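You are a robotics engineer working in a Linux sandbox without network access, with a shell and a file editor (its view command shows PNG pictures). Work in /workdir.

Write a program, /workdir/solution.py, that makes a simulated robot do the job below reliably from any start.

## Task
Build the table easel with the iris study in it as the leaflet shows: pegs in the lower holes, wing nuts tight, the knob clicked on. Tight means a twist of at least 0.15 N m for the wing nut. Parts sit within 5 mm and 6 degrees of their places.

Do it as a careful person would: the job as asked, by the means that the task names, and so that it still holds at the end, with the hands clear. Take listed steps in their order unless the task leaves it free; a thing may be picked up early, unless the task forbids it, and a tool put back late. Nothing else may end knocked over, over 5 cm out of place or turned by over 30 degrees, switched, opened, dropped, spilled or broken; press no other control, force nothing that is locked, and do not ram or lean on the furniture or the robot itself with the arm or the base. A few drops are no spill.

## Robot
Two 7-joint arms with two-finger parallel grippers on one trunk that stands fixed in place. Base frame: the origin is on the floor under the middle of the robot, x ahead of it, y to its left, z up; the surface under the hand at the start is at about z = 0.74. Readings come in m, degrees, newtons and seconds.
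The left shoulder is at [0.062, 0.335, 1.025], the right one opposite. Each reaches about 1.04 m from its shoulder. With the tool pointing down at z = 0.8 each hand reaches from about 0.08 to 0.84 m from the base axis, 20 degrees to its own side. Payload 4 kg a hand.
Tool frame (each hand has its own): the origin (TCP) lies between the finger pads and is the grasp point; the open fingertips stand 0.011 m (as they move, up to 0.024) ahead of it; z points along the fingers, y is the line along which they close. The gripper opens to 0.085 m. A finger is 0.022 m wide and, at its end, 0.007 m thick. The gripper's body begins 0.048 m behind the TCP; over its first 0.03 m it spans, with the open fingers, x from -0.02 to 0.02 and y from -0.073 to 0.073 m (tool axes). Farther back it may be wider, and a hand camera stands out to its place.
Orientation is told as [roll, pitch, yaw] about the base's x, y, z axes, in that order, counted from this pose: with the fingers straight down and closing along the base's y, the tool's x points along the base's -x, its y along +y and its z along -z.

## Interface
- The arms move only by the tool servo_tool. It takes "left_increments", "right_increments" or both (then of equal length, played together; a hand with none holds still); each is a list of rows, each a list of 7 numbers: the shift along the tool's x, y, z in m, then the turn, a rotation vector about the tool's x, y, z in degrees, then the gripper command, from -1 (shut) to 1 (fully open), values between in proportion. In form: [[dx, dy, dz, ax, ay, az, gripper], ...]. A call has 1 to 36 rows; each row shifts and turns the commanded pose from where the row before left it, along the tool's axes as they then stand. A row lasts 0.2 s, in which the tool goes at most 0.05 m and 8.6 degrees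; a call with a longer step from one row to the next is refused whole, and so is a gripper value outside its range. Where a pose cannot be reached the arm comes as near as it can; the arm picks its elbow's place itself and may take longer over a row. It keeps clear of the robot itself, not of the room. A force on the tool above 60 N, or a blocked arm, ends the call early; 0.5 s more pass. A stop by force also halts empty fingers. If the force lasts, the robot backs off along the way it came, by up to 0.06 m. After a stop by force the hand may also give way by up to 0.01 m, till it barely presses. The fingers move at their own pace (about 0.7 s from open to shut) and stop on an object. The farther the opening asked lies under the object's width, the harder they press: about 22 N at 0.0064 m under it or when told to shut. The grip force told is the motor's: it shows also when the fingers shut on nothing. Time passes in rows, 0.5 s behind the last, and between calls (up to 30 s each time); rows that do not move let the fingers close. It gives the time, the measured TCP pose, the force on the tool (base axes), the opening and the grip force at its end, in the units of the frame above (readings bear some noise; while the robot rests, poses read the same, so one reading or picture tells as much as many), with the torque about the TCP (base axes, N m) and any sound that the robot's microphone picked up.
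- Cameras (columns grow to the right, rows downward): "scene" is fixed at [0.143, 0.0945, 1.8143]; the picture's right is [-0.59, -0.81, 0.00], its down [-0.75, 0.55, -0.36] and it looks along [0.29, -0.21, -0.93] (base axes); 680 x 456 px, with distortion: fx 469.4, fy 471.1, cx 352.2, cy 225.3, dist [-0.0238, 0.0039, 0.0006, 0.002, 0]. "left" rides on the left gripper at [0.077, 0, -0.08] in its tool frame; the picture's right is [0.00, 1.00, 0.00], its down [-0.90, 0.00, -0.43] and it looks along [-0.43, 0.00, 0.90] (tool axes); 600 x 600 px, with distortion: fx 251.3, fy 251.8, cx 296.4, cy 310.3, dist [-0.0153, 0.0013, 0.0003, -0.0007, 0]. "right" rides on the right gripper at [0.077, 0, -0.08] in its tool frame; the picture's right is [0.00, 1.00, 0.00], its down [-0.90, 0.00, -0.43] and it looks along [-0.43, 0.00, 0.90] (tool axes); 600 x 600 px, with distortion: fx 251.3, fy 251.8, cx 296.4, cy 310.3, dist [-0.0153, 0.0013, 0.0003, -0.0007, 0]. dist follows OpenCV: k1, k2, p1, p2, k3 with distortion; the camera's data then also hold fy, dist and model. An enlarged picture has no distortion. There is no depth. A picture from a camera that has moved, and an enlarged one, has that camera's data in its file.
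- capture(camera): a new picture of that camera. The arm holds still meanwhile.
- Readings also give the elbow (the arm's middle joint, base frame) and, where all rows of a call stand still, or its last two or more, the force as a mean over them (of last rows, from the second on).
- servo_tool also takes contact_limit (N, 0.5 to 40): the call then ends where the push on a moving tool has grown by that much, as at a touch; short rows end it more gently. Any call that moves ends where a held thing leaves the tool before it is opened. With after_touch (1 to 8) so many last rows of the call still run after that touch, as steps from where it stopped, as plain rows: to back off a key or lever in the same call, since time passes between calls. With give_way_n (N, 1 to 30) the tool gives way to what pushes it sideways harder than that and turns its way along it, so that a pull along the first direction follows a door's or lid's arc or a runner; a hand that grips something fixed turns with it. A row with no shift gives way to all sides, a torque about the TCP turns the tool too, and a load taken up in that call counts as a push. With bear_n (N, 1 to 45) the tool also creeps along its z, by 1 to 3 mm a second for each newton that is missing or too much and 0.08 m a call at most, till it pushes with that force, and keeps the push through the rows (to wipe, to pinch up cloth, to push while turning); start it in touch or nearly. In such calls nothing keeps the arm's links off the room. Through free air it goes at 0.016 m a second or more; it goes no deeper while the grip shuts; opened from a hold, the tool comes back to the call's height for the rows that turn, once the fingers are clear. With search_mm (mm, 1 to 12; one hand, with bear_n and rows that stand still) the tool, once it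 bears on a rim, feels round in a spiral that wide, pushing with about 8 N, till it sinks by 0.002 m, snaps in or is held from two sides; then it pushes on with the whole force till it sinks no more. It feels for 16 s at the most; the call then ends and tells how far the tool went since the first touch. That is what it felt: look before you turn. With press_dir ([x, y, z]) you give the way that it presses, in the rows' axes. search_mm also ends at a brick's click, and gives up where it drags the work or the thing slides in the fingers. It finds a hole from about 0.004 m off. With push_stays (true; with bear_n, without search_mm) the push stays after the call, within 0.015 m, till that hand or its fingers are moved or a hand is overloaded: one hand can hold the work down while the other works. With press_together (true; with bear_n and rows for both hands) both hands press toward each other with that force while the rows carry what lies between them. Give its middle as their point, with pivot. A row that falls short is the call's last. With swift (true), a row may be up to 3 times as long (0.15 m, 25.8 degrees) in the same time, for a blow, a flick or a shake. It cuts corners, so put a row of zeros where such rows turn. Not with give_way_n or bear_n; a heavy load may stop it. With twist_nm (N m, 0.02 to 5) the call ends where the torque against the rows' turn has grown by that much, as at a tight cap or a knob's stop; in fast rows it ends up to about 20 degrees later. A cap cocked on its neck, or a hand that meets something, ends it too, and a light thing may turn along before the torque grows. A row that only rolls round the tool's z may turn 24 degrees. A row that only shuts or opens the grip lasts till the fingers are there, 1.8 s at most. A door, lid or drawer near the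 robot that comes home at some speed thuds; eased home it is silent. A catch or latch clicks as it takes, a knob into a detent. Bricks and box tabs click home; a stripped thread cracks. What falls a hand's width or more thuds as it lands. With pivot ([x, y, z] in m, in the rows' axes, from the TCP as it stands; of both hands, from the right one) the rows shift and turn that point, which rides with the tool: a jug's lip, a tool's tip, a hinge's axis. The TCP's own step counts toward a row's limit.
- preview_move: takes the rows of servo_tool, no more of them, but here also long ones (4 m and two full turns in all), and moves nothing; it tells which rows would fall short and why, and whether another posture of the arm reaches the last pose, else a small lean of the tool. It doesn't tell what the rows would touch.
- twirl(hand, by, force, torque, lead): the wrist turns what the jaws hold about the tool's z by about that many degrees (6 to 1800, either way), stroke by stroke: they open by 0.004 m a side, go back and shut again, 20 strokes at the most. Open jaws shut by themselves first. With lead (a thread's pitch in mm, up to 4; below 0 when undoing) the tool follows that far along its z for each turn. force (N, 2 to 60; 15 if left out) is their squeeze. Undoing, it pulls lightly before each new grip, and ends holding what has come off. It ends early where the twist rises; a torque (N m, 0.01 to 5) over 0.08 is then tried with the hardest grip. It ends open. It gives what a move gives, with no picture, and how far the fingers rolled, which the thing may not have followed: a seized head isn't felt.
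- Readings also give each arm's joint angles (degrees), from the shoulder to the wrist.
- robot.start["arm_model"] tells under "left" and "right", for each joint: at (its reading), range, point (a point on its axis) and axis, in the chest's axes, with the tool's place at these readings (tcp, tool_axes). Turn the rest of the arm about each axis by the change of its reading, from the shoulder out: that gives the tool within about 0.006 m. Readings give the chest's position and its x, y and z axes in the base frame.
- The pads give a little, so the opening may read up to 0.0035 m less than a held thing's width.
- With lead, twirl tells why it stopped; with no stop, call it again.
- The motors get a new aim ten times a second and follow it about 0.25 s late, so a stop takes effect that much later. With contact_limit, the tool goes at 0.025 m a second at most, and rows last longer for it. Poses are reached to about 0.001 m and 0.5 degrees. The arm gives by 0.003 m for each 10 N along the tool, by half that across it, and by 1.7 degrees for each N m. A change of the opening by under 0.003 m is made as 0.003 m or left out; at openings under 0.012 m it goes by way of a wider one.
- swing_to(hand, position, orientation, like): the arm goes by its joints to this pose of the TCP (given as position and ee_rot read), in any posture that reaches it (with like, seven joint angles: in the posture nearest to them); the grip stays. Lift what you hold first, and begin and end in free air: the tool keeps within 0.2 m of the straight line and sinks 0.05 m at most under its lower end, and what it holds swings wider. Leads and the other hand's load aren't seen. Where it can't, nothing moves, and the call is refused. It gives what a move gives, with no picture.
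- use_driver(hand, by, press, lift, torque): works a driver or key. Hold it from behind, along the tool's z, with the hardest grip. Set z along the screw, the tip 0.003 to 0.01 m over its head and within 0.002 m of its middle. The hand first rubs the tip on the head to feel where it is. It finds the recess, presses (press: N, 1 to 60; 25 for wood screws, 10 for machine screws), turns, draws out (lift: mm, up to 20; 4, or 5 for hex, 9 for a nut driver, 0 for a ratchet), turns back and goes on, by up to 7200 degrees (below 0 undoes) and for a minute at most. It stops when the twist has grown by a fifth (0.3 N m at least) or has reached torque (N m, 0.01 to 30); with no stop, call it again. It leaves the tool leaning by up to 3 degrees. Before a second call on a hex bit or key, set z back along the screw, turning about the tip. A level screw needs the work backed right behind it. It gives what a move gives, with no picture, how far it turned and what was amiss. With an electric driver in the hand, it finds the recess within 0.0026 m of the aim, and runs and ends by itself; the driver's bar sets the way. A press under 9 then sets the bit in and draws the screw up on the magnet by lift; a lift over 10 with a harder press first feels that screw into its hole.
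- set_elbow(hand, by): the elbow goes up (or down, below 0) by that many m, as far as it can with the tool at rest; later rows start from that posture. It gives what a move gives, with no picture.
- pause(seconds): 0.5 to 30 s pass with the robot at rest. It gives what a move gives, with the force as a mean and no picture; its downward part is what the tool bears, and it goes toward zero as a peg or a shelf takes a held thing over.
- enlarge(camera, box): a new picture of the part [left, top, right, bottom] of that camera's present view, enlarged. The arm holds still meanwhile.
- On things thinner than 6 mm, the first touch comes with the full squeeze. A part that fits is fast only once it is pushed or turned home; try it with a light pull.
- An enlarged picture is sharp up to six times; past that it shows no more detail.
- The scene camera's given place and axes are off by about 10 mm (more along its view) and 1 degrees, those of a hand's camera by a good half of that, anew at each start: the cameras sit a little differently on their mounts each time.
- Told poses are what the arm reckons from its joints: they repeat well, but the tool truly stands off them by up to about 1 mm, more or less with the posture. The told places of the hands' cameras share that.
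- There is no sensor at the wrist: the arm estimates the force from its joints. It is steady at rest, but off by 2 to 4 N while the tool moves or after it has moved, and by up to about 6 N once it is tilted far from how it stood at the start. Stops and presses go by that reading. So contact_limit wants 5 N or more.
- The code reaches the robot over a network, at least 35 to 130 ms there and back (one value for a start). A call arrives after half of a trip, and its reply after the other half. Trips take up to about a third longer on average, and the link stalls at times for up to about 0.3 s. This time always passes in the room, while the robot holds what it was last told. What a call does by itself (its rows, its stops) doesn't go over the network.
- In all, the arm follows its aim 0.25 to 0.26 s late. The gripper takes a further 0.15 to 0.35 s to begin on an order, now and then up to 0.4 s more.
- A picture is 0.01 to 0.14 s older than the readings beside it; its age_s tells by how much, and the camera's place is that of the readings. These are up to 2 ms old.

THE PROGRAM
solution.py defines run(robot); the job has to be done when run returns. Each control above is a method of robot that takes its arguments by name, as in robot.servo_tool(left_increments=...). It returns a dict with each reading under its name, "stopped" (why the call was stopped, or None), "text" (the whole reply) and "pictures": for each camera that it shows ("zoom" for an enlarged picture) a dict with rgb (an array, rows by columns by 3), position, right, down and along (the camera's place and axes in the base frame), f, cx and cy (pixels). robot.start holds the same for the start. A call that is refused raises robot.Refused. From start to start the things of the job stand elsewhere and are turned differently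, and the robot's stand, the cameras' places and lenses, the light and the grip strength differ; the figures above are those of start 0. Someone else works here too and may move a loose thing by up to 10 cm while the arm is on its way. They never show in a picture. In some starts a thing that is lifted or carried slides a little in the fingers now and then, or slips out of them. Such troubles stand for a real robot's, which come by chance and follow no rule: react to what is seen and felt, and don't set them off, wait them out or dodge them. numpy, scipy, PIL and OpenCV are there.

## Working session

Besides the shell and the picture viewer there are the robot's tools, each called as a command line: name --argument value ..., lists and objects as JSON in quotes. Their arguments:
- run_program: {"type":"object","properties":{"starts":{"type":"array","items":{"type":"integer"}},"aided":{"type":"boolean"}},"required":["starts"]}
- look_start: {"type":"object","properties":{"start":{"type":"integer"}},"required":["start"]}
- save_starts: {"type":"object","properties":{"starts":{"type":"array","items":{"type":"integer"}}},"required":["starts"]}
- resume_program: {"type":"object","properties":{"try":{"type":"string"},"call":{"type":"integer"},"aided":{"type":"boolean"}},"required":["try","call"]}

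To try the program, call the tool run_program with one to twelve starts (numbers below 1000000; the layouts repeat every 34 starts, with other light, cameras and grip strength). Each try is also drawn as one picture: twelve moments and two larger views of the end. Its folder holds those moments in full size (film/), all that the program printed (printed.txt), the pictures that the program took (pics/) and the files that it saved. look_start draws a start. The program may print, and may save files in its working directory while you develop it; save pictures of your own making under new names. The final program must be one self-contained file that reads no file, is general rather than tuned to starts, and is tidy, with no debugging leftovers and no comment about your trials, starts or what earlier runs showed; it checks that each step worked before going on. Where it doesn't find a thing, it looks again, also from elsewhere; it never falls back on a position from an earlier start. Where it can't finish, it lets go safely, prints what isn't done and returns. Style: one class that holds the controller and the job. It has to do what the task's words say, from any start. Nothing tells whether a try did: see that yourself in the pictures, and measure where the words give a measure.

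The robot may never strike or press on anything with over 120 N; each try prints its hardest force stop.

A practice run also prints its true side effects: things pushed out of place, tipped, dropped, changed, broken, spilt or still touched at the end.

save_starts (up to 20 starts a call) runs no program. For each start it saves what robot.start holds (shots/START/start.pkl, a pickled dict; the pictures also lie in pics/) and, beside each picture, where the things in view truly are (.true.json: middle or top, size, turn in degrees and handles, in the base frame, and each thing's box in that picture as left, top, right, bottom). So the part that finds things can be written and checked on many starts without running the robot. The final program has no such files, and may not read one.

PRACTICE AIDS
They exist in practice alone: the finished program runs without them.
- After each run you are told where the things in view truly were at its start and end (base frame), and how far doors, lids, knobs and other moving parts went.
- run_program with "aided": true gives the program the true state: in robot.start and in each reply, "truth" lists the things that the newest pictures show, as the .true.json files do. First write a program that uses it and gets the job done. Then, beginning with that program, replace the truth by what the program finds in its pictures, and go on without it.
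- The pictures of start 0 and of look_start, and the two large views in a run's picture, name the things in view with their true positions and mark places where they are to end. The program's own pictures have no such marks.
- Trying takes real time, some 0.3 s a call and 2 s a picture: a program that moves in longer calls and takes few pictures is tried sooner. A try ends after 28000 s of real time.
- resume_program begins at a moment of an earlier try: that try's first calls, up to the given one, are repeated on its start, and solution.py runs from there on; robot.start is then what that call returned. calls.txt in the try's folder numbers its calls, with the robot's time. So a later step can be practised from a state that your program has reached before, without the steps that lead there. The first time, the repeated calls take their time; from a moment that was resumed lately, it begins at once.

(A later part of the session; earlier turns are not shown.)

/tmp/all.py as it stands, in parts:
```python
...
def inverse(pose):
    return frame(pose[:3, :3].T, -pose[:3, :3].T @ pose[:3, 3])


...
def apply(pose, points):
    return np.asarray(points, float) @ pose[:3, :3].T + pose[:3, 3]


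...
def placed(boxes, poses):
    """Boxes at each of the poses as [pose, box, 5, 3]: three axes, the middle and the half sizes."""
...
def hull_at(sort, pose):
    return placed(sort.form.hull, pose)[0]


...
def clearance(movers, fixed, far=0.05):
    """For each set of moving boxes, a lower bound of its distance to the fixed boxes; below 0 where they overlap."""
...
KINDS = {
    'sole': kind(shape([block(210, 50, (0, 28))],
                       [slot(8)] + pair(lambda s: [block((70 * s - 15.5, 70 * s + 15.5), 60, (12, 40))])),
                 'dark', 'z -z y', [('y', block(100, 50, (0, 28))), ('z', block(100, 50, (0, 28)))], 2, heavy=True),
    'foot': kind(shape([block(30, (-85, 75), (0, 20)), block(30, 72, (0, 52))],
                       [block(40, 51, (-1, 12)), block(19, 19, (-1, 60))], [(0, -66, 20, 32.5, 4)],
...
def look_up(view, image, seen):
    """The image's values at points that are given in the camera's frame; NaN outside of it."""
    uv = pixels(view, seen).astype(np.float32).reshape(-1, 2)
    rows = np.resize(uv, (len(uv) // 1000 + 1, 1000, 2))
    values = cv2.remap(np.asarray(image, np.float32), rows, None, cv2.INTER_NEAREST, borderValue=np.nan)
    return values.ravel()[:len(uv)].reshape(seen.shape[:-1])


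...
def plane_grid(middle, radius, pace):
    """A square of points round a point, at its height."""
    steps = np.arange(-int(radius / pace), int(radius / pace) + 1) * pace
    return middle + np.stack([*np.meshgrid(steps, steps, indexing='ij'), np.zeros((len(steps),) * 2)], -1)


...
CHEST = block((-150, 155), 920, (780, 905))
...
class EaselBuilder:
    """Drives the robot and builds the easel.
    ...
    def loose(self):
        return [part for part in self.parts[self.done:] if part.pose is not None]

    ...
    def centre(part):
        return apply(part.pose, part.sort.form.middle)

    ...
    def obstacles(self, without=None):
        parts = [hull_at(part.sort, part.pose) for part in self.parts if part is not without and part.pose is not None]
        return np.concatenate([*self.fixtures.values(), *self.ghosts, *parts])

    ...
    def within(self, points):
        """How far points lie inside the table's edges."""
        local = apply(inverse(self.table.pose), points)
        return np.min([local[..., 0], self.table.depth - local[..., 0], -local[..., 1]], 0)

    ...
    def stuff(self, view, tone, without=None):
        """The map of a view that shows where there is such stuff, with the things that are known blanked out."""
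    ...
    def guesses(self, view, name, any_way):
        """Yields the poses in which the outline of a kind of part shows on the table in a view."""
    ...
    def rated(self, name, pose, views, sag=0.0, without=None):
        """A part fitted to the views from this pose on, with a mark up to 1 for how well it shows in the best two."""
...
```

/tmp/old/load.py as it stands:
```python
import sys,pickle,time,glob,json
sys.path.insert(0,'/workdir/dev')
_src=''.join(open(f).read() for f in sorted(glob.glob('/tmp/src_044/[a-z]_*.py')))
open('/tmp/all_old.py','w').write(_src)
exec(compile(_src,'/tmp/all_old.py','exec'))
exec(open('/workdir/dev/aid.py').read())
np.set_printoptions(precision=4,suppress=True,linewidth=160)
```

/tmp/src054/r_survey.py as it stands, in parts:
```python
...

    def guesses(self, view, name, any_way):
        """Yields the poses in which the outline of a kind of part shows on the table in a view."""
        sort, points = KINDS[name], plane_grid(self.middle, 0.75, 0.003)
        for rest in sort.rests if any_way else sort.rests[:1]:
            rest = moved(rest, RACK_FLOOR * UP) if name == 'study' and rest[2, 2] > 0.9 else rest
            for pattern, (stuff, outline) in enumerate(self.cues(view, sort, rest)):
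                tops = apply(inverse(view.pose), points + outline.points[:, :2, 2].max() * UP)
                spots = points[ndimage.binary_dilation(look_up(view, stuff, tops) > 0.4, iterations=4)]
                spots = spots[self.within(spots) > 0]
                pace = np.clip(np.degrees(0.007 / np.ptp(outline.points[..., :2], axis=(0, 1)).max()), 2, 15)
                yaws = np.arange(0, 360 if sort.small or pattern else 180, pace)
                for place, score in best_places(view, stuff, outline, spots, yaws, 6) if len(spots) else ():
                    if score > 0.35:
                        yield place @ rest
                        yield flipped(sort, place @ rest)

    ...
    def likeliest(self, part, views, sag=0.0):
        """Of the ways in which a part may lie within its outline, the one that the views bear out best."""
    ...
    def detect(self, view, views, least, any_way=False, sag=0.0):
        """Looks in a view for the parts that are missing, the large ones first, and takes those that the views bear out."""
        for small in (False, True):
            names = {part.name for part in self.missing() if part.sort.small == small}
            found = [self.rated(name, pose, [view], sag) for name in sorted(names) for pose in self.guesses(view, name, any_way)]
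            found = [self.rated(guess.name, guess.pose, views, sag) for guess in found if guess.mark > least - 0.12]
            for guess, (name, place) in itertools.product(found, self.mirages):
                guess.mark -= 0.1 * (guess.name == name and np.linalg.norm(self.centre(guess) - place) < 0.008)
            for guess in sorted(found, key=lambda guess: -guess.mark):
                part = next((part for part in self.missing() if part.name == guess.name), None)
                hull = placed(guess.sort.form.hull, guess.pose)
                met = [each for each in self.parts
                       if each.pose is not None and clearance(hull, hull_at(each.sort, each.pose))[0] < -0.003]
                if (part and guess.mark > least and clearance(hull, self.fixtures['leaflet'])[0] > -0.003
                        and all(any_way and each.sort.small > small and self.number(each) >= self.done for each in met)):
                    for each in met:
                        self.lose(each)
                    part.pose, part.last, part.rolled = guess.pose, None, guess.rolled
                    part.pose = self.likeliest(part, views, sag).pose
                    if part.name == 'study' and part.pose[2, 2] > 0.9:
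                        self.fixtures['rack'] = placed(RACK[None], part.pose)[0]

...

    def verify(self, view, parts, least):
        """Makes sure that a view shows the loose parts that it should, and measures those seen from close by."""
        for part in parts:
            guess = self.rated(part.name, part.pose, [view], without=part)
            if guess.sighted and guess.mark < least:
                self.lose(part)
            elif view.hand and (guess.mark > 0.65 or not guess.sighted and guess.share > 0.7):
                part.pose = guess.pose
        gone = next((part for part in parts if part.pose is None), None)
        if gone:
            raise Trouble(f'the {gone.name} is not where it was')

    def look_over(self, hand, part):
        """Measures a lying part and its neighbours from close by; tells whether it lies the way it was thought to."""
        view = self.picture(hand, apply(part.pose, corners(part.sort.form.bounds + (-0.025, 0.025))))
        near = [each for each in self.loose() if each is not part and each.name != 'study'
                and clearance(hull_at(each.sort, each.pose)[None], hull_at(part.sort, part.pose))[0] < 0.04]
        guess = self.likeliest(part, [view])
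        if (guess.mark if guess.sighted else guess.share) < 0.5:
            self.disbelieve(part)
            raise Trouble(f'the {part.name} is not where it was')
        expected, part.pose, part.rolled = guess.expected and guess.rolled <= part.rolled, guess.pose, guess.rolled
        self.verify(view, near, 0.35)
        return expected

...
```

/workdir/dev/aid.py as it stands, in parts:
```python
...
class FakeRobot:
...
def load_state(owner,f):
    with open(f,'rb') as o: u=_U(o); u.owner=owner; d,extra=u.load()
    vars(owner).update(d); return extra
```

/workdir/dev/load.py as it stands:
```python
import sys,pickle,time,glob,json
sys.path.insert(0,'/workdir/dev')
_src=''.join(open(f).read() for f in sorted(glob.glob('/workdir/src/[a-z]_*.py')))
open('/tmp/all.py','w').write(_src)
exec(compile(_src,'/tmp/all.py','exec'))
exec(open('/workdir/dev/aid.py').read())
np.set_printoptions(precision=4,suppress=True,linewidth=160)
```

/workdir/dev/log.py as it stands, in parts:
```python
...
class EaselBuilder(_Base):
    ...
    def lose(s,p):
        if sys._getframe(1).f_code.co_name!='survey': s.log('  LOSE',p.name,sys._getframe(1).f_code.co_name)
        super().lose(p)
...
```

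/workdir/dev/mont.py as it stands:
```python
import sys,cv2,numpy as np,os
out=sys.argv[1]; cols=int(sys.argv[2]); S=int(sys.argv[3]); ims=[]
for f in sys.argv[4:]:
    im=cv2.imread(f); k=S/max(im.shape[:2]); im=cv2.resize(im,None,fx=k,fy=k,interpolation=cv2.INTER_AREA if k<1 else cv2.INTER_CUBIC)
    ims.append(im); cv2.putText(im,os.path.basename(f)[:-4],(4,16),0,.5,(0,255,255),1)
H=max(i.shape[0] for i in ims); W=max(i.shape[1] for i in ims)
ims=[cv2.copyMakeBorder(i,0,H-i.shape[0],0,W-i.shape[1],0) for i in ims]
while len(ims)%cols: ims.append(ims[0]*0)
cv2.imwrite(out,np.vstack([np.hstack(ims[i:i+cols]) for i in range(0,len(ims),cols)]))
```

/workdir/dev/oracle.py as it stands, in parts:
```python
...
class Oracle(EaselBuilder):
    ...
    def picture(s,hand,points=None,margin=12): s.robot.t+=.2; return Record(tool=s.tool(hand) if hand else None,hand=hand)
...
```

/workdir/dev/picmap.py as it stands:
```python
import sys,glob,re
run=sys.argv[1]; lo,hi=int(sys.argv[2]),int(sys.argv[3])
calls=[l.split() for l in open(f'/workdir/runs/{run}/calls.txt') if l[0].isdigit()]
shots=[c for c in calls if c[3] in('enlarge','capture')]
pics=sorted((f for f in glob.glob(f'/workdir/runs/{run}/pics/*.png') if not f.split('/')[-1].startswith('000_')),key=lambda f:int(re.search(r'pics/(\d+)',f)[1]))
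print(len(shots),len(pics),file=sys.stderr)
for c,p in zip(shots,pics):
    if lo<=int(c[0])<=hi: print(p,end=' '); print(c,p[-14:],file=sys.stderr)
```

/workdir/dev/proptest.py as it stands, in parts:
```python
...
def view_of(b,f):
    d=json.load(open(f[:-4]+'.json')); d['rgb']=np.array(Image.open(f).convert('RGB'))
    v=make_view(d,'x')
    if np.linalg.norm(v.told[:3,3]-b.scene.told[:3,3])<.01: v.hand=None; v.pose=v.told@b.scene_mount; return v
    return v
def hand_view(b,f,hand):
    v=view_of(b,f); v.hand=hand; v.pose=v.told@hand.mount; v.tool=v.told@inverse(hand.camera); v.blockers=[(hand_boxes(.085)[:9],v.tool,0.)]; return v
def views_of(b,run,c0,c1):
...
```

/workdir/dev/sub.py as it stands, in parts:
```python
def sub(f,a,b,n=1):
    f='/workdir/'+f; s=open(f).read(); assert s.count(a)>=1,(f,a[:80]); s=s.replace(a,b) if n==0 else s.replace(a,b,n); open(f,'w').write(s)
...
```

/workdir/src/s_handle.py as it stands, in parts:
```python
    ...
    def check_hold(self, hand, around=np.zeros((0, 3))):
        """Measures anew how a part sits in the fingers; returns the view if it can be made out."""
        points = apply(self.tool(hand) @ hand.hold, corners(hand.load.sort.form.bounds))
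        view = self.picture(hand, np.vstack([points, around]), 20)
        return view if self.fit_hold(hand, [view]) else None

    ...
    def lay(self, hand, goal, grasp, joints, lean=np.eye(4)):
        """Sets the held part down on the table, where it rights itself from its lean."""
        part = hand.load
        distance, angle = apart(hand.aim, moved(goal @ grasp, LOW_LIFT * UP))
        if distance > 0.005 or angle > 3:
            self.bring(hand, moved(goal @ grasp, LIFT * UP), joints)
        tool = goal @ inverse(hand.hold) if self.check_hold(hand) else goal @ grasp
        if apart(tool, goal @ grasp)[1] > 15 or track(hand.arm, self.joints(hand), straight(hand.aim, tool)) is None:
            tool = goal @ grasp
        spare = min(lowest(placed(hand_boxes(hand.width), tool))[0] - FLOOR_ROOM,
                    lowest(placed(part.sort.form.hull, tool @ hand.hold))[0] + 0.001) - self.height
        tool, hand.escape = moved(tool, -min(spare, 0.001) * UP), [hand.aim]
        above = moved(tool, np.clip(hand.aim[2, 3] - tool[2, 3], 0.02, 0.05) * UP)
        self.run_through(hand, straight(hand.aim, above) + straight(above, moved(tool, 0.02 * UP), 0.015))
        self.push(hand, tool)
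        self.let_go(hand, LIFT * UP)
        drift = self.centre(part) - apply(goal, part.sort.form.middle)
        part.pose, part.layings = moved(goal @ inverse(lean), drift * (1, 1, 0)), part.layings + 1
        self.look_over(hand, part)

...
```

```bash
cd /workdir; export OMP_NUM_THREADS=1; cat > dev/strange.py <<'EOF'
exec(open('/workdir/dev/proptest.py').read().split('CASES=')[0])
import re
def area(b,view,points,pace=.002,draw=None):
    out=[]
    for tone in ('light','dark'):
        st=b.stuff(view,tone)
        vals=np.nan_to_num(look_up(view,st,apply(inverse(view.pose),points)))>.6
        vals&=b.within(points)>.005
        out.append(int(ndimage.binary_erosion(vals,np.ones((4,4))).sum())*4)
    return out
if __name__=='__main__':
  for run in sys.argv[1:]:
    n=int(run.split('start')[1]); b=EaselBuilder(FakeRobot(n%34)); txt=open(f'runs/{run}/printed.txt').read(); res=[]
    for m in re.finditer(r'#(\d+)\] PLAN (\d+) (\w+) (left|right) (\w+) \S+ w \d+ \(([^)]*)\)[^\n]*\n(?:[^\n]*(?:swing|OFF|PIN)[^\n]*\n)*\[\d+ #(\d+)\]   look (\w+) mark (\S+)',txt):
        c0,c1=int(m[1]),int(m[7])
        try: load_state(b,f'runs/{run}/state{c0}.pkl')
        except Exception: continue
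        sh=views_of(b,run,c1,c1)
        if not sh or b.site is None: continue
        hand=b.hands[m[4]=='right']; v=hand_view(b,sh[0][1],hand)
        p=np.array([float(x) for x in m[6].split(',')]); p[2]=b.height
        a=area(b,v,plane_grid(p,.06,.002))
        res.append(max(a))
        if max(a)>20: print(run,c1,m[3],m[9],a,sh[0][1])
    print(run,len(res),sorted(res)[-5:],flush=True)
EOF
(python3 dev/strange.py 054_start88 054_start89 054_start90 054_start91 054_start92 054_start93 > /tmp/a.txt 2>&1 &  python3 dev/strange.py 054_start94 054_start95 054_start96 054_start97 054_start98 054_start99 > /tmp/b.txt 2>&1; wait); cat /tmp/a.txt /tmp/b.txt
```

```text
054_start88 36 sole 0.94 [52, 280] /workdir/runs/054_start88/pics/045_zoom.png
054_start88 51 foot 0.86 [0, 28] /workdir/runs/054_start88/pics/064_zoom.png
054_start88 116 upright 0.95 [556, 304] /workdir/runs/054_start88/pics/138_zoom.png
054_start88 140 upright 0.98 [12, 96] /workdir/runs/054_start88/pics/166_zoom.png
054_start88 178 peg 0.88 [44, 20] /workdir/runs/054_start88/pics/208_zoom.png
054_start88 232 trough 0.05 [872, 1368] /workdir/runs/054_start88/pics/265_zoom.png
054_start88 350 nut 0.94 [948, 44] /workdir/runs/054_start88/pics/391_zoom.png
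054_start88 367 nut 0.86 [20, 24] /workdir/runs/054_start88/pics/409_zoom.png
054_start88 457 nut 0.87 [476, 696] /workdir/runs/054_start88/pics/504_zoom.png
054_start88 471 nut 0.92 [16, 24] /workdir/runs/054_start88/pics/519_zoom.png
054_start88 486 nut 0.93 [8, 68] /workdir/runs/054_start88/pics/534_zoom.png
054_start88 532 nut 0.94 [24, 24] /workdir/runs/054_start88/pics/583_zoom.png
054_start88 534 nut 0.95 [16, 24] /workdir/runs/054_start88/pics/585_zoom.png
054_start88 744 clamp 0.96 [220, 1400] /workdir/runs/054_start88/pics/801_zoom.png
054_start88 769 knob 0.76 [116, 372] /workdir/runs/054_start88/pics/827_zoom.png
054_start88 26 [556, 696, 948, 1368, 1400]
054_start89 23 foot 0.89 [616, 288] /workdir/runs/054_start89/pics/028_zoom.png
054_start89 38 nut 0.96 [912, 60] /workdir/runs/054_start89/pics/047_zoom.png
054_start89 54 sole 0.72 [980, 0] /workdir/runs/054_start89/pics/067_zoom.png
054_start89 70 foot 0.94 [28, 24] /workdir/runs/054_start89/pics/086_zoom.png
054_start89 94 foot 0.28 [172, 592] /workdir/runs/054_start89/pics/113_zoom.png
054_start89 122 upright 0.89 [2068, 776] /workdir/runs/054_start89/pics/144_zoom.png
054_start89 147 upright 0.98 [156, 1256] /workdir/runs/054_start89/pics/172_zoom.png
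054_start89 164 upright 0.78 [2720, 1448] /workdir/runs/054_start89/pics/191_zoom.png
054_start89 214 peg 0.76 [44, 0] /workdir/runs/054_start89/pics/245_zoom.png
054_start89 240 trough 0.79 [268, 64] /workdir/runs/054_start89/pics/273_zoom.png
054_start89 268 ledge 0.9 [0, 60] /workdir/runs/054_start89/pics/302_zoom.png
054_start89 303 rail 0.99 [1592, 0] /workdir/runs/054_start89/pics/339_zoom.png
054_start89 332 nut 0.81 [160, 208] /workdir/runs/054_start89/pics/370_zoom.png
054_start89 425 nut 0.96 [292, 28] /workdir/runs/054_start89/pics/469_zoom.png
054_start89 440 nut 0.84 [852, 0] /workdir/runs/054_start89/pics/484_zoom.png
054_start89 607 study 0.97 [224, 68] /workdir/runs/054_start89/pics/658_zoom.png
054_start89 639 clamp 0.97 [2088, 360] /workdir/runs/054_start89/pics/691_zoom.png
054_start89 663 knob 0.85 [552, 0] /workdir/runs/054_start89/pics/715_zoom.png
054_start89 20 [1256, 1592, 2068, 2088, 2720]
054_start90 22 rail 0.99 [16, 72] /workdir/runs/054_start90/pics/027_zoom.png
054_start90 38 nut 0.93 [52, 204] /workdir/runs/054_start90/pics/048_zoom.png
054_start90 67 foot 0.86 [0, 156] /workdir/runs/054_start90/pics/082_right.png
054_start90 161 upright 0.99 [0, 152] /workdir/runs/054_start90/pics/187_zoom.png
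054_start90 292 ledge 0.92 [96, 204] /workdir/runs/054_start90/pics/327_zoom.png
054_start90 338 rail 0.83 [28, 92] /workdir/runs/054_start90/pics/376_zoom.png
054_start90 366 nut 0.79 [0, 92] /workdir/runs/054_start90/pics/405_zoom.png
054_start90 465 nut 0.85 [260, 1260] /workdir/runs/054_start90/pics/510_zoom.png
054_start90 483 nut 0.65 [60, 188] /workdir/runs/054_start90/pics/529_zoom.png
054_start90 617 mast 0.98 [12, 352] /workdir/runs/054_start90/pics/668_zoom.png
054_start90 631 mast 0.97 [1544, 3088] /workdir/runs/054_start90/pics/682_zoom.png
054_start90 678 study 0.88 [0, 40] /workdir/runs/054_start90/pics/731_zoom.png
054_start90 24 [204, 204, 352, 1260, 3088]
054_start91 22 peg 0.64 [56, 172] /workdir/runs/054_start91/pics/027_zoom.png
054_start91 36 clamp 0.87 [40, 656] /workdir/runs/054_start91/pics/045_zoom.png
054_start91 50 sole 0.76 [240, 592] /workdir/runs/054_start91/pics/063_zoom.png
054_start91 105 foot 0.66 [612, 1296] /workdir/runs/054_start91/pics/126_zoom.png
054_start91 148 upright 0.87 [616, 1356] /workdir/runs/054_start91/pics/174_zoom.png
054_start91 180 upright 0.91 [80, 380] /workdir/runs/054_start91/pics/209_zoom.png
054_start91 205 peg 0.75 [132, 1336] /workdir/runs/054_start91/pics/236_zoom.png
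054_start91 328 ledge 0.9 [264, 1372] /workdir/runs/054_start91/pics/366_zoom.png
054_start91 359 rail 0.91 [52, 236] /workdir/runs/054_start91/pics/399_zoom.png
054_start91 385 nut 0.72 [72, 192] /workdir/runs/054_start91/pics/426_zoom.png
054_start91 401 nut 0.73 [64, 236] /workdir/runs/054_start91/pics/443_zoom.png
054_start91 438 nut 0.55 [104, 208] /workdir/runs/054_start91/pics/482_zoom.png
054_start91 476 nut 0.84 [0, 28] /workdir/runs/054_start91/pics/522_zoom.png
054_start91 561 nut 0.91 [76, 184] /workdir/runs/054_start91/pics/611_zoom.png
054_start91 578 nut 0.75 [28, 256] /workdir/runs/054_start91/pics/629_zoom.png
054_start91 723 study 0.94 [380, 848] /workdir/runs/054_start91/pics/779_zoom.png
054_start91 770 clamp 0.81 [620, 1448] /workdir/runs/054_start91/pics/827_zoom.png
054_start91 793 knob 0.81 [88, 476] /workdir/runs/054_start91/pics/850_zoom.png
054_start91 22 [1296, 1336, 1356, 1372, 1448]
054_start92 22 peg 0.87 [36, 216] /workdir/runs/054_start92/pics/027_zoom.png
054_start92 37 nut 0.95 [24, 28] /workdir/runs/054_start92/pics/046_zoom.png
054_start92 52 sole 0.76 [28, 28] /workdir/runs/054_start92/pics/065_zoom.png
054_start92 112 upright 0.97 [632, 1524] /workdir/runs/054_start92/pics/133_zoom.png
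054_start92 135 upright 0.99 [0, 724] /workdir/runs/054_start92/pics/159_zoom.png
054_start92 189 peg 0.75 [76, 564] /workdir/runs/054_start92/pics/220_zoom.png
054_start92 215 peg 0.92 [16, 444] /workdir/runs/054_start92/pics/248_zoom.png
054_start92 245 trough 0.9 [8, 136] /workdir/runs/054_start92/pics/279_zoom.png
054_start92 271 ledge 0.95 [232, 920] /workdir/runs/054_start92/pics/307_zoom.png
054_start92 289 ledge 0.97 [36, 152] /workdir/runs/054_start92/pics/327_zoom.png
054_start92 350 nut 0.82 [540, 2396] /workdir/runs/054_start92/pics/391_zoom.png
054_start92 433 nut 0.95 [84, 700] /workdir/runs/054_start92/pics/480_zoom.png
054_start92 449 nut 0.84 [332, 1444] /workdir/runs/054_start92/pics/496_zoom.png
054_start92 466 nut 0.63 [528, 1496] /workdir/runs/054_start92/pics/514_zoom.png
054_start92 482 nut 0.78 [772, 2260] /workdir/runs/054_start92/pics/530_zoom.png
054_start92 517 nut 0.9 [740, 1664] /workdir/runs/054_start92/pics/567_zoom.png
054_start92 551 nut 0.84 [712, 1840] /workdir/runs/054_start92/pics/602_zoom.png
054_start92 585 nut 0.84 [900, 2272] /workdir/runs/054_start92/pics/638_zoom.png
054_start92 672 mast 0.75 [236, 1336] /workdir/runs/054_start92/pics/728_zoom.png
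054_start92 713 mast 0.98 [88, 832] /workdir/runs/054_start92/pics/770_zoom.png
054_start92 762 study 0.96 [104, 136] /workdir/runs/054_start92/pics/820_zoom.png
054_start92 793 clamp 0.98 [504, 2812] /workdir/runs/054_start92/pics/852_zoom.png
054_start92 819 knob 0.74 [44, 84] /workdir/runs/054_start92/pics/879_zoom.png
054_start92 27 [1840, 2260, 2272, 2396, 2812]
054_start93 21 nut 0.89 [16, 84] /workdir/runs/054_start93/pics/026_zoom.png
054_start93 39 clamp 0.96 [8, 100] /workdir/runs/054_start93/pics/048_zoom.png
054_start93 53 sole 0.75 [668, 984] /workdir/runs/054_start93/pics/065_zoom.png
054_start93 91 foot 0.91 [0, 484] /workdir/runs/054_start93/pics/109_zoom.png
054_start93 113 upright 0.9 [76, 648] /workdir/runs/054_start93/pics/134_zoom.png
054_start93 140 upright 0.88 [244, 1216] /workdir/runs/054_start93/pics/164_zoom.png
054_start93 155 upright 0.88 [384, 1472] /workdir/runs/054_start93/pics/181_zoom.png
054_start93 180 knob 0.76 [0, 264] /workdir/runs/054_start93/pics/208_zoom.png
054_start93 194 peg 0.68 [0, 40] /workdir/runs/054_start93/pics/223_zoom.png
054_start93 279 ledge 0.95 [28, 1568] /workdir/runs/054_start93/pics/314_zoom.png
054_start93 309 rail 0.98 [0, 180] /workdir/runs/054_start93/pics/345_zoom.png
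054_start93 337 nut 0.8 [0, 280] /workdir/runs/054_start93/pics/375_zoom.png
054_start93 431 nut 0.96 [24, 264] /workdir/runs/054_start93/pics/475_zoom.png
054_start93 446 nut 0.87 [40, 540] /workdir/runs/054_start93/pics/491_zoom.png
054_start93 461 nut 0.73 [20, 532] /workdir/runs/054_start93/pics/506_zoom.png
054_start93 568 mast 0.84 [0, 48] /workdir/runs/054_start93/pics/618_zoom.png
054_start93 660 clamp 0.98 [4, 196] /workdir/runs/054_start93/pics/713_zoom.png
054_start93 684 knob 0.74 [228, 1624] /workdir/runs/054_start93/pics/737_zoom.png
054_start93 22 [984, 1216, 1472, 1568, 1624]
054_start94 22 foot 0.8 [160, 1240] /workdir/runs/054_start94/pics/027_zoom.png
054_start94 74 upright 0.89 [2852, 1284] /workdir/runs/054_start94/pics/088_zoom.png
054_start94 100 upright 0.91 [2268, 1356] /workdir/runs/054_start94/pics/119_zoom.png
054_start94 133 upright 0.86 [132, 356] /workdir/runs/054_start94/pics/156_zoom.png
054_start94 148 upright 0.92 [332, 232] /workdir/runs/054_start94/pics/173_zoom.png
054_start94 171 peg 0.83 [1788, 8] /workdir/runs/054_start94/pics/198_zoom.png
054_start94 198 peg 0.77 [184, 0] /workdir/runs/054_start94/pics/226_zoom.png
054_start94 225 trough 0.9 [132, 132] /workdir/runs/054_start94/pics/256_zoom.png
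054_start94 267 ledge 0.91 [1072, 784] /workdir/runs/054_start94/pics/301_zoom.png
054_start94 301 rail 0.98 [232, 0] /workdir/runs/054_start94/pics/336_zoom.png
054_start94 333 nut 0.91 [52, 48] /workdir/runs/054_start94/pics/370_zoom.png
054_start94 348 nut 0.72 [1008, 48] /workdir/runs/054_start94/pics/386_zoom.png
054_start94 437 nut 0.77 [3716, 344] /workdir/runs/054_start94/pics/481_zoom.png
054_start94 454 nut 0.86 [36, 216] /workdir/runs/054_start94/pics/498_zoom.png
054_start94 472 nut 0.79 [3396, 28] /workdir/runs/054_start94/pics/517_zoom.png
054_start94 573 mast 0.99 [0, 100] /workdir/runs/054_start94/pics/623_zoom.png
054_start94 603 mast 0.71 [28, 580] /workdir/runs/054_start94/pics/654_zoom.png
054_start94 650 study 0.98 [4, 40] /workdir/runs/054_start94/pics/702_zoom.png
054_start94 22 [1788, 2268, 2852, 3396, 3716]
054_start95 21 foot 0.96 [24, 116] /workdir/runs/054_start95/pics/026_zoom.png
054_start95 60 nut 0.96 [36, 52] /workdir/runs/054_start95/pics/074_zoom.png
054_start95 163 clamp 0.88 [44, 768] /workdir/runs/054_start95/pics/190_zoom.png
054_start95 177 foot 0.75 [0, 80] /workdir/runs/054_start95/pics/205_zoom.png
054_start95 212 foot 0.86 [8, 24] /workdir/runs/054_start95/pics/242_zoom.png
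054_start95 234 upright 0.91 [212, 996] /workdir/runs/054_start95/pics/266_zoom.png
054_start95 261 upright 0.97 [2072, 2952] /workdir/runs/054_start95/pics/296_zoom.png
054_start95 276 upright 0.98 [0, 552] /workdir/runs/054_start95/pics/312_zoom.png
054_start95 300 peg 0.85 [308, 600] /workdir/runs/054_start95/pics/337_zoom.png
054_start95 328 peg 0.86 [0, 120] /workdir/runs/054_start95/pics/366_zoom.png
054_start95 383 ledge 0.91 [1156, 2452] /workdir/runs/054_start95/pics/424_zoom.png
054_start95 400 ledge 0.92 [1120, 2136] /workdir/runs/054_start95/pics/442_zoom.png
054_start95 432 rail 0.97 [624, 896] /workdir/runs/054_start95/pics/475_zoom.png
054_start95 458 nut 0.78 [376, 948] /workdir/runs/054_start95/pics/502_zoom.png
054_start95 476 nut 0.93 [0, 956] /workdir/runs/054_start95/pics/521_zoom.png
054_start95 542 nut 0.71 [12, 1256] /workdir/runs/054_start95/pics/590_zoom.png
054_start95 18 [996, 1256, 2136, 2452, 2952]
054_start96 23 nut 0.91 [20, 24] /workdir/runs/054_start96/pics/030_zoom.png
054_start96 291 trough 0.93 [0, 104] /workdir/runs/054_start96/pics/325_zoom.png
054_start96 472 nut 0.89 [384, 928] /workdir/runs/054_start96/pics/517_zoom.png
054_start96 486 nut 0.91 [316, 16] /workdir/runs/054_start96/pics/531_zoom.png
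054_start96 488 nut 0.92 [304, 24] /workdir/runs/054_start96/pics/533_zoom.png
054_start96 503 nut 0.65 [68, 16] /workdir/runs/054_start96/pics/549_zoom.png
054_start96 681 knob 0.82 [184, 0] /workdir/runs/054_start96/pics/734_zoom.png
054_start96 24 [104, 184, 304, 316, 928]
054_start97 35 sole 0.86 [24, 644] /workdir/runs/054_start97/pics/043_zoom.png
054_start97 49 foot 0.92 [16, 344] /workdir/runs/054_start97/pics/060_zoom.png
054_start97 72 foot 0.75 [0, 76] /workdir/runs/054_start97/pics/087_zoom.png
054_start97 100 upright 0.94 [36, 64] /workdir/runs/054_start97/pics/119_zoom.png
054_start97 125 upright 0.99 [0, 828] /workdir/runs/054_start97/pics/148_zoom.png
054_start97 140 upright 1.0 [8, 888] /workdir/runs/054_start97/pics/165_zoom.png
054_start97 227 trough 0.92 [0, 24] /workdir/runs/054_start97/pics/260_zoom.png
054_start97 253 ledge 0.96 [168, 636] /workdir/runs/054_start97/pics/287_zoom.png
054_start97 315 nut 0.94 [16, 68] /workdir/runs/054_start97/pics/353_zoom.png
054_start97 333 nut 0.73 [0, 224] /workdir/runs/054_start97/pics/372_zoom.png
054_start97 420 nut 0.91 [24, 36] /workdir/runs/054_start97/pics/465_zoom.png
054_start97 438 nut 0.74 [12, 44] /workdir/runs/054_start97/pics/483_zoom.png
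054_start97 588 study 0.91 [0, 72] /workdir/runs/054_start97/pics/640_zoom.png
054_start97 620 clamp 0.95 [0, 36] /workdir/runs/054_start97/pics/672_zoom.png
054_start97 649 knob 0.85 [12, 184] /workdir/runs/054_start97/pics/702_zoom.png
054_start97 20 [344, 636, 644, 828, 888]
054_start98 22 foot -0.01 [1652, 1752] /workdir/runs/054_start98/pics/026_zoom.png
054_start98 39 ledge 0.86 [176, 556] /workdir/runs/054_start98/pics/046_zoom.png
054_start98 54 nut 0.91 [2812, 44] /workdir/runs/054_start98/pics/065_zoom.png
054_start98 71 sole 0.83 [964, 52] /workdir/runs/054_start98/pics/086_zoom.png
054_start98 85 foot 0.9 [108, 412] /workdir/runs/054_start98/pics/103_zoom.png
054_start98 108 foot 0.86 [0, 76] /workdir/runs/054_start98/pics/128_zoom.png
054_start98 136 upright 0.92 [2844, 64] /workdir/runs/054_start98/pics/159_zoom.png
054_start98 161 upright 0.98 [84, 684] /workdir/runs/054_start98/pics/187_zoom.png
054_start98 175 upright 0.95 [4, 296] /workdir/runs/054_start98/pics/203_zoom.png
054_start98 321 rail 1.0 [564, 124] /workdir/runs/054_start98/pics/359_zoom.png
054_start98 350 nut 0.8 [52, 4] /workdir/runs/054_start98/pics/389_zoom.png
054_start98 436 nut 0.97 [1244, 40] /workdir/runs/054_start98/pics/480_zoom.png
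054_start98 451 nut 0.79 [32, 0] /workdir/runs/054_start98/pics/496_zoom.png
054_start98 625 clamp 0.94 [148, 872] /workdir/runs/054_start98/pics/676_zoom.png
054_start98 654 knob 0.84 [1596, 0] /workdir/runs/054_start98/pics/706_zoom.png
054_start98 21 [1244, 1596, 1752, 2812, 2844]
054_start99 21 foot 0.88 [8, 104] /workdir/runs/054_start99/pics/026_zoom.png
054_start99 35 peg 0.84 [0, 28] /workdir/runs/054_start99/pics/043_zoom.png
054_start99 49 nut 0.92 [32, 40] /workdir/runs/054_start99/pics/060_zoom.png
054_start99 65 sole 0.82 [132, 1052] /workdir/runs/054_start99/pics/079_zoom.png
054_start99 117 foot 0.0 [56, 300] /workdir/runs/054_start99/pics/140_zoom.png
054_start99 190 foot 0.89 [84, 940] /workdir/runs/054_start99/pics/219_zoom.png
054_start99 224 upright 0.86 [4, 72] /workdir/runs/054_start99/pics/256_zoom.png
054_start99 248 upright 0.98 [44, 260] /workdir/runs/054_start99/pics/282_zoom.png
054_start99 263 upright 0.92 [312, 968] /workdir/runs/054_start99/pics/298_zoom.png
054_start99 323 peg 0.87 [0, 124] /workdir/runs/054_start99/pics/362_zoom.png
054_start99 406 ledge 0.79 [0, 48] /workdir/runs/054_start99/pics/449_zoom.png
054_start99 484 rail 1.0 [4, 24] /workdir/runs/054_start99/pics/530_zoom.png
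054_start99 614 nut 0.87 [44, 200] /workdir/runs/054_start99/pics/666_zoom.png
054_start99 632 nut 0.78 [216, 1416] /workdir/runs/054_start99/pics/684_zoom.png
054_start99 644 nut 0.85 [44, 104] /workdir/runs/054_start99/pics/697_zoom.png
054_start99 711 nut 0.81 [4, 296] /workdir/runs/054_start99/pics/766_zoom.png
054_start99 23 [300, 940, 968, 1052, 1416]
```

```bash
cd /workdir; export OMP_NUM_THREADS=1; cat > dev/double.py <<'EOF'
exec(open('/workdir/dev/proptest.py').read().split('CASES=')[0])
import re
def doubles(b,view,part):
    out=[]
    for pose in b.guesses(view,part.name,False):
        if np.linalg.norm(apply(pose,part.sort.form.middle)-b.centre(part))<.13:
            g=b.rated(part.name,pose,[view])
            out.append((round(g.mark,2),round(clearance(placed(g.sort.form.hull,g.pose),b.obstacles())[0],3),np.round(b.centre(g),3).tolist()))
    return max([o for o in out if o[1]>-.003],default=(0,))
if __name__=='__main__':
  for run in sys.argv[1:]:
    n=int(run.split('start')[1]); b=EaselBuilder(FakeRobot(n%34)); txt=open(f'runs/{run}/printed.txt').read(); res=[]; t=time.process_time()
    for m in re.finditer(r'#(\d+)\] PLAN (\d+) (\w+) (left|right) (\w+) \S+ w \d+ \(([^)]*)\)[^\n]*\n(?:[^\n]*(?:swing|OFF|PIN)[^\n]*\n)*\[\d+ #(\d+)\]   look (\w+) mark (\S+)[^\n]*\n(?:[^\n]*verify (?:left|right)[^\n]*\n)?\[\d+ #(\d+)\]   verify scene ([^\n]*)',txt):
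        c0,c1,c2=int(m[1]),int(m[7]),int(m[10])
        try: load_state(b,f'runs/{run}/state{c0}.pkl')
        except Exception: continue
        if b.site is None: continue
        seen=m[11].split(', '); loose=b.loose()
        if len(seen)!=len(loose): continue
        v=view_of(b,views_of(b,run,c2,c2)[0][1]); v.blockers=[(CHEST[None],np.eye(4),0.)]
        hv=hand_view(b,views_of(b,run,c1,c1)[0][1],b.hands[m[4]=='right'])
        p0=np.array([float(x) for x in m[6].split(',')])
        for p,s in zip(loose,seen):
            if s[0]=='(' and not p.sort.small and p.name!='study':
              for w in (v,hv):
                d=doubles(b,w,p); res.append(d[0])
                if d[0]>.55: print(run,c2,p.name,'hand' if w.hand else 'scene',np.round(b.centre(p),3),d)
    print(run,len(res),sorted(res)[-4:],round(time.process_time()-t),flush=True)
EOF
(python3 dev/double.py 054_start88 054_start89 054_start90 054_start91 054_start92 054_start93 > /tmp/a.txt 2>&1 &  python3 dev/double.py 054_start94 054_start95 054_start96 054_start97 054_start98 054_start99 > /tmp/b.txt 2>&1; wait); cat /tmp/a.txt /tmp/b.txt; python3 dev/mont.py /tmp/m.jpg 3 520 $(python3 dev/picmap.py 054_start95 60 75 2>/dev/null)
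```

```text
054_start88 52 [0, 0, 0, 0.11] 8
054_start89 30 [0, 0, 0, 0] 7
054_start90 70 [0, 0, 0.04, 0.34] 11
054_start91 70 [0.24, 0.32, 0.36, 0.43] 18
Traceback (most recent call last):
  File "/workdir/dev/double.py", line 20, in <module>
    v=view_of(b,views_of(b,run,c2,c2)[0][1]); v.blockers=[(CHEST[None],np.eye(4),0.)]
                ~~~~~~~~~~~~~~~~~~~~~^^^
IndexError: list index out of range
054_start94 42 [0.19, 0.23, 0.24, 0.28] 11
Traceback (most recent call last):
  File "/workdir/dev/double.py", line 20, in <module>
    v=view_of(b,views_of(b,run,c2,c2)[0][1]); v.blockers=[(CHEST[None],np.eye(4),0.)]
                ~~~~~~~~~~~~~~~~~~~~~^^^
IndexError: list index out of range
```

View /tmp/m.jpg

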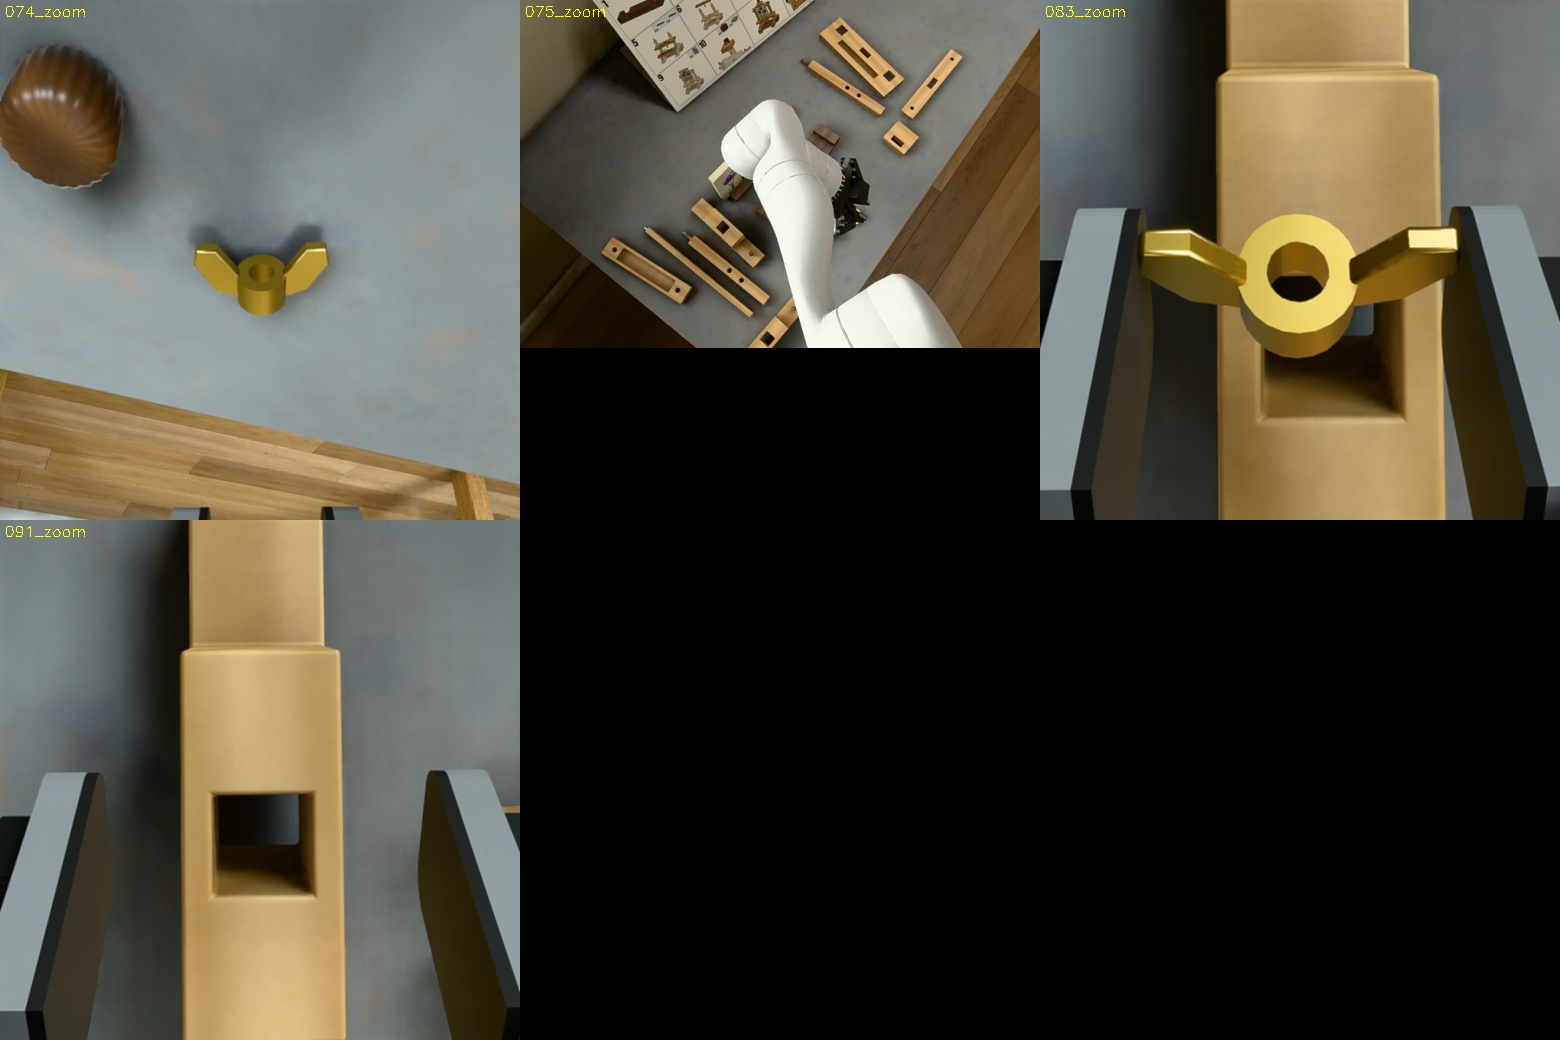

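```bash
cd /workdir; export OMP_NUM_THREADS=1; grep -h "push lay left" runs/05[0-4]*/printed.txt | awk '{print $6}' | sort -n | tr '\n' ' '; echo; grep -n "guesses(" src/*.py dev/log.py dev/oracle.py dev/smoke.py; cat > /tmp/e2.py <<'EOF'
exec(open('/workdir/dev/sub.py').read())
sub('src/r_survey.py', '''    def guesses(self, view, name, any_way):
        """Yields the poses in which the outline of a kind of part shows on the table in a view."""
        sort, points = KINDS[name], plane_grid(self.middle, 0.75, 0.003)
        for rest in sort.rests if any_way else sort.rests[:1]:
''', '''    def guesses(self, view, name, rests):
        """Yields the poses in which the outline of a kind of part, lying in one of these ways, shows on the table."""
        sort, points = KINDS[name], plane_grid(self.middle, 0.75, 0.003)
        for rest in rests:
''')
sub('src/r_survey.py', '''            found = [self.rated(name, pose, [view], sag) for name in sorted(names) for pose in self.guesses(view, name, any_way)]
''', '''            found = [self.rated(name, pose, [view], sag) for name in sorted(names)
                     for pose in self.guesses(view, name, KINDS[name].rests[:None if any_way else 1])]
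''')
sub('src/r_survey.py', '''    def verify(self, view, parts, least):
        """Makes sure that a view shows the loose parts that it should, and measures those seen from close by."""
        for part in parts:
            guess = self.rated(part.name, part.pose, [view], without=part)
            if guess.sighted and guess.mark < least:
                self.lose(part)
''', '''    def is_elsewhere(self, view, part):
        """Whether a view shows a double of a large part close to its place."""
        sort = part.sort
        rest = max(sort.rests, key=lambda rest: rest[2, :3] @ part.pose[2, :3])
        doubles = (self.rated(part.name, pose, [view]) for pose in self.guesses(view, part.name, [rest] * (not sort.small))
                   if np.linalg.norm(apply(pose, sort.form.middle) - self.centre(part)) < 0.13)
        return any(double.mark > 0.65 and clearance(placed(sort.form.hull, double.pose), self.obstacles())[0] > -0.003
                   for double in doubles)

    def neighbours(self, part, pose, reach):
        """The other loose parts that lie within reach of a part in this pose."""
        return [each for each in self.loose() if each is not part and each.name != 'study'
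                and clearance(hull_at(each.sort, each.pose)[None], hull_at(part.sort, pose))[0] < reach]

    def verify(self, view, parts, least):
        """Makes sure that a view shows the loose parts that it should, and measures those seen from close by."""
        for part in parts:
            guess = self.rated(part.name, part.pose, [view], without=part)
            if guess.mark < least if guess.sighted else self.is_elsewhere(view, part):
                self.lose(part)
''')
sub('src/r_survey.py', '''        near = [each for each in self.loose() if each is not part and each.name != 'study'
                and clearance(hull_at(each.sort, each.pose)[None], hull_at(part.sort, part.pose))[0] < 0.04]
        guess = self.likeliest(part, [view])
''', '''        near, guess = self.neighbours(part, part.pose, 0.04), self.likeliest(part, [view])
''')
sub('src/s_handle.py', '''        tool = goal @ inverse(hand.hold) if self.check_hold(hand) else goal @ grasp
''', '''        if goal is not hand.origin.pose:
            self.verify(self.picture(hand), self.neighbours(part, goal, 0.13), 0.2)
        tool = goal @ inverse(hand.hold) if self.check_hold(hand) else goal @ grasp
''')
EOF
python3 /tmp/e2.py; grep -n "^def clearance" -A22 src/*.py; grep -n "def verify\|def rated" -A3 dev/log.py | head; sed -n 90,140p dev/oracle.py
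```

```text
1.5 1.51 1.51 1.52 1.52 1.52 1.52 1.54 1.54 1.6 1.6 1.6 1.61 1.62 1.63 1.64 1.65 1.65 1.65 1.66 1.69 1.69 1.7 1.73 1.75 1.75 1.75 1.76 1.78 1.8 1.82 1.83 1.85 1.86 1.87 1.94 1.95 2.01 2.02 2.04 2.06 2.1 2.13 2.23 4.0 22.77 
src/r_survey.py:63:    def guesses(self, view, name, any_way):
src/r_survey.py:124:            found = [self.rated(name, pose, [view], sag) for name in sorted(names) for pose in self.guesses(view, name, any_way)]
src/b_arm.py:182:def clearance(movers, fixed, far=0.05):
src/b_arm.py-183-    """For each set of moving boxes, a lower bound of its distance to the fixed boxes; below 0 where they overlap."""
src/b_arm.py-184-    least = np.full(len(movers), far)
src/b_arm.py-185-    if not len(fixed) or not len(movers):
src/b_arm.py-186-        return least
src/b_arm.py-187-    if len(movers) > 400:
src/b_arm.py-188-        return np.concatenate([clearance(movers[k:k + 400], fixed, far) for k in range(0, len(movers), 400)])
src/b_arm.py-189-    radius = np.linalg.norm(movers[..., 4, :], axis=-1)
src/b_arm.py-190-    local = (movers[..., 3, :].reshape(-1, 3) @ fixed[:, :3].reshape(-1, 3).T).reshape(radius.shape + (-1, 3))
src/b_arm.py-191-    outside = np.maximum(np.abs(local - np.einsum('nij,nj->ni', fixed[:, :3], fixed[:, 3])) - fixed[:, 4], 0)
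src/b_arm.py-192-    k, m, n = np.nonzero((outside ** 2).sum(-1) < (radius[..., None] + far) ** 2)
src/b_arm.py-193-    a, b = movers[k, m], fixed[n]
src/b_arm.py-194-    axes = np.concatenate([a[:, :3], b[:, :3], np.cross(a[:, :3, None], b[:, None, :3]).reshape(-1, 9, 3)], 1)
src/b_arm.py-195-    length = np.linalg.norm(axes, axis=2)
src/b_arm.py-196-    gap = np.abs(axes @ (a[:, 3] - b[:, 3])[..., None])
src/b_arm.py-197-    for box in (a, b):
src/b_arm.py-198-        gap = gap - np.abs(axes @ box[:, :3].swapaxes(1, 2)) @ box[:, 4, :, None]
src/b_arm.py-199-    np.minimum.at(least, k, np.where(length > 1e-3, gap[..., 0] / np.maximum(length, 1e-3), -1).max(1, initial=-1))
src/b_arm.py-200-    return least
src/b_arm.py-201-
src/b_arm.py-202-
src/b_arm.py-203-def lowest(movers):
src/b_arm.py-204-    """The height of the lowest corner of each set of boxes."""
65:    def rated(s,name,pose,views,sag=0.,without=None):
66-        g=super().rated(name,pose,views,sag,without); who=sys._getframe(1).f_code.co_name
67-        if sys._getframe(3).f_code.co_name=='look_over' or sys._getframe(2).f_code.co_name=='look_over' and who!='verify':
68-            g.fit=LAST[0]; g.was=pose; s.gs.append(g)
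--
77:    def verify(s,view,parts,least):
78-        s.vs=[]; super().verify(view,parts,least)
79-        if parts: s.log('  verify',view.camera,', '.join(s.vs))
80-    def detect(s,view,views,least,any_way=False,sag=0.):
    def rehearse(s,b):
        r=super().rehearse(b)
        if s.verbose: print('      site',s.site[:2,3],round(heading(s.site[:3,0])),round(r[0],1),'budget',round(b,1))
        return r
if __name__=='__main__':
    for n in map(int,sys.argv[1].split(',')):
        s=Oracle(Kin(n)); s.n=n; s.t0=time.time(); s.log=[]; s.verbose=len(sys.argv)>2
        try: s.build(); s.finish()
        except SystemExit: continue
        print(f'== {n} site {s.site[:2,3].round(2)} {heading(s.site[:3,0]):.0f} t={s.robot.t:.0f} calls={s.robot.calls} swings={s.robot.swings} short={s.robot.short} cpu={time.time()-s.t0:.0f}',' '.join(s.log),flush=True)
```

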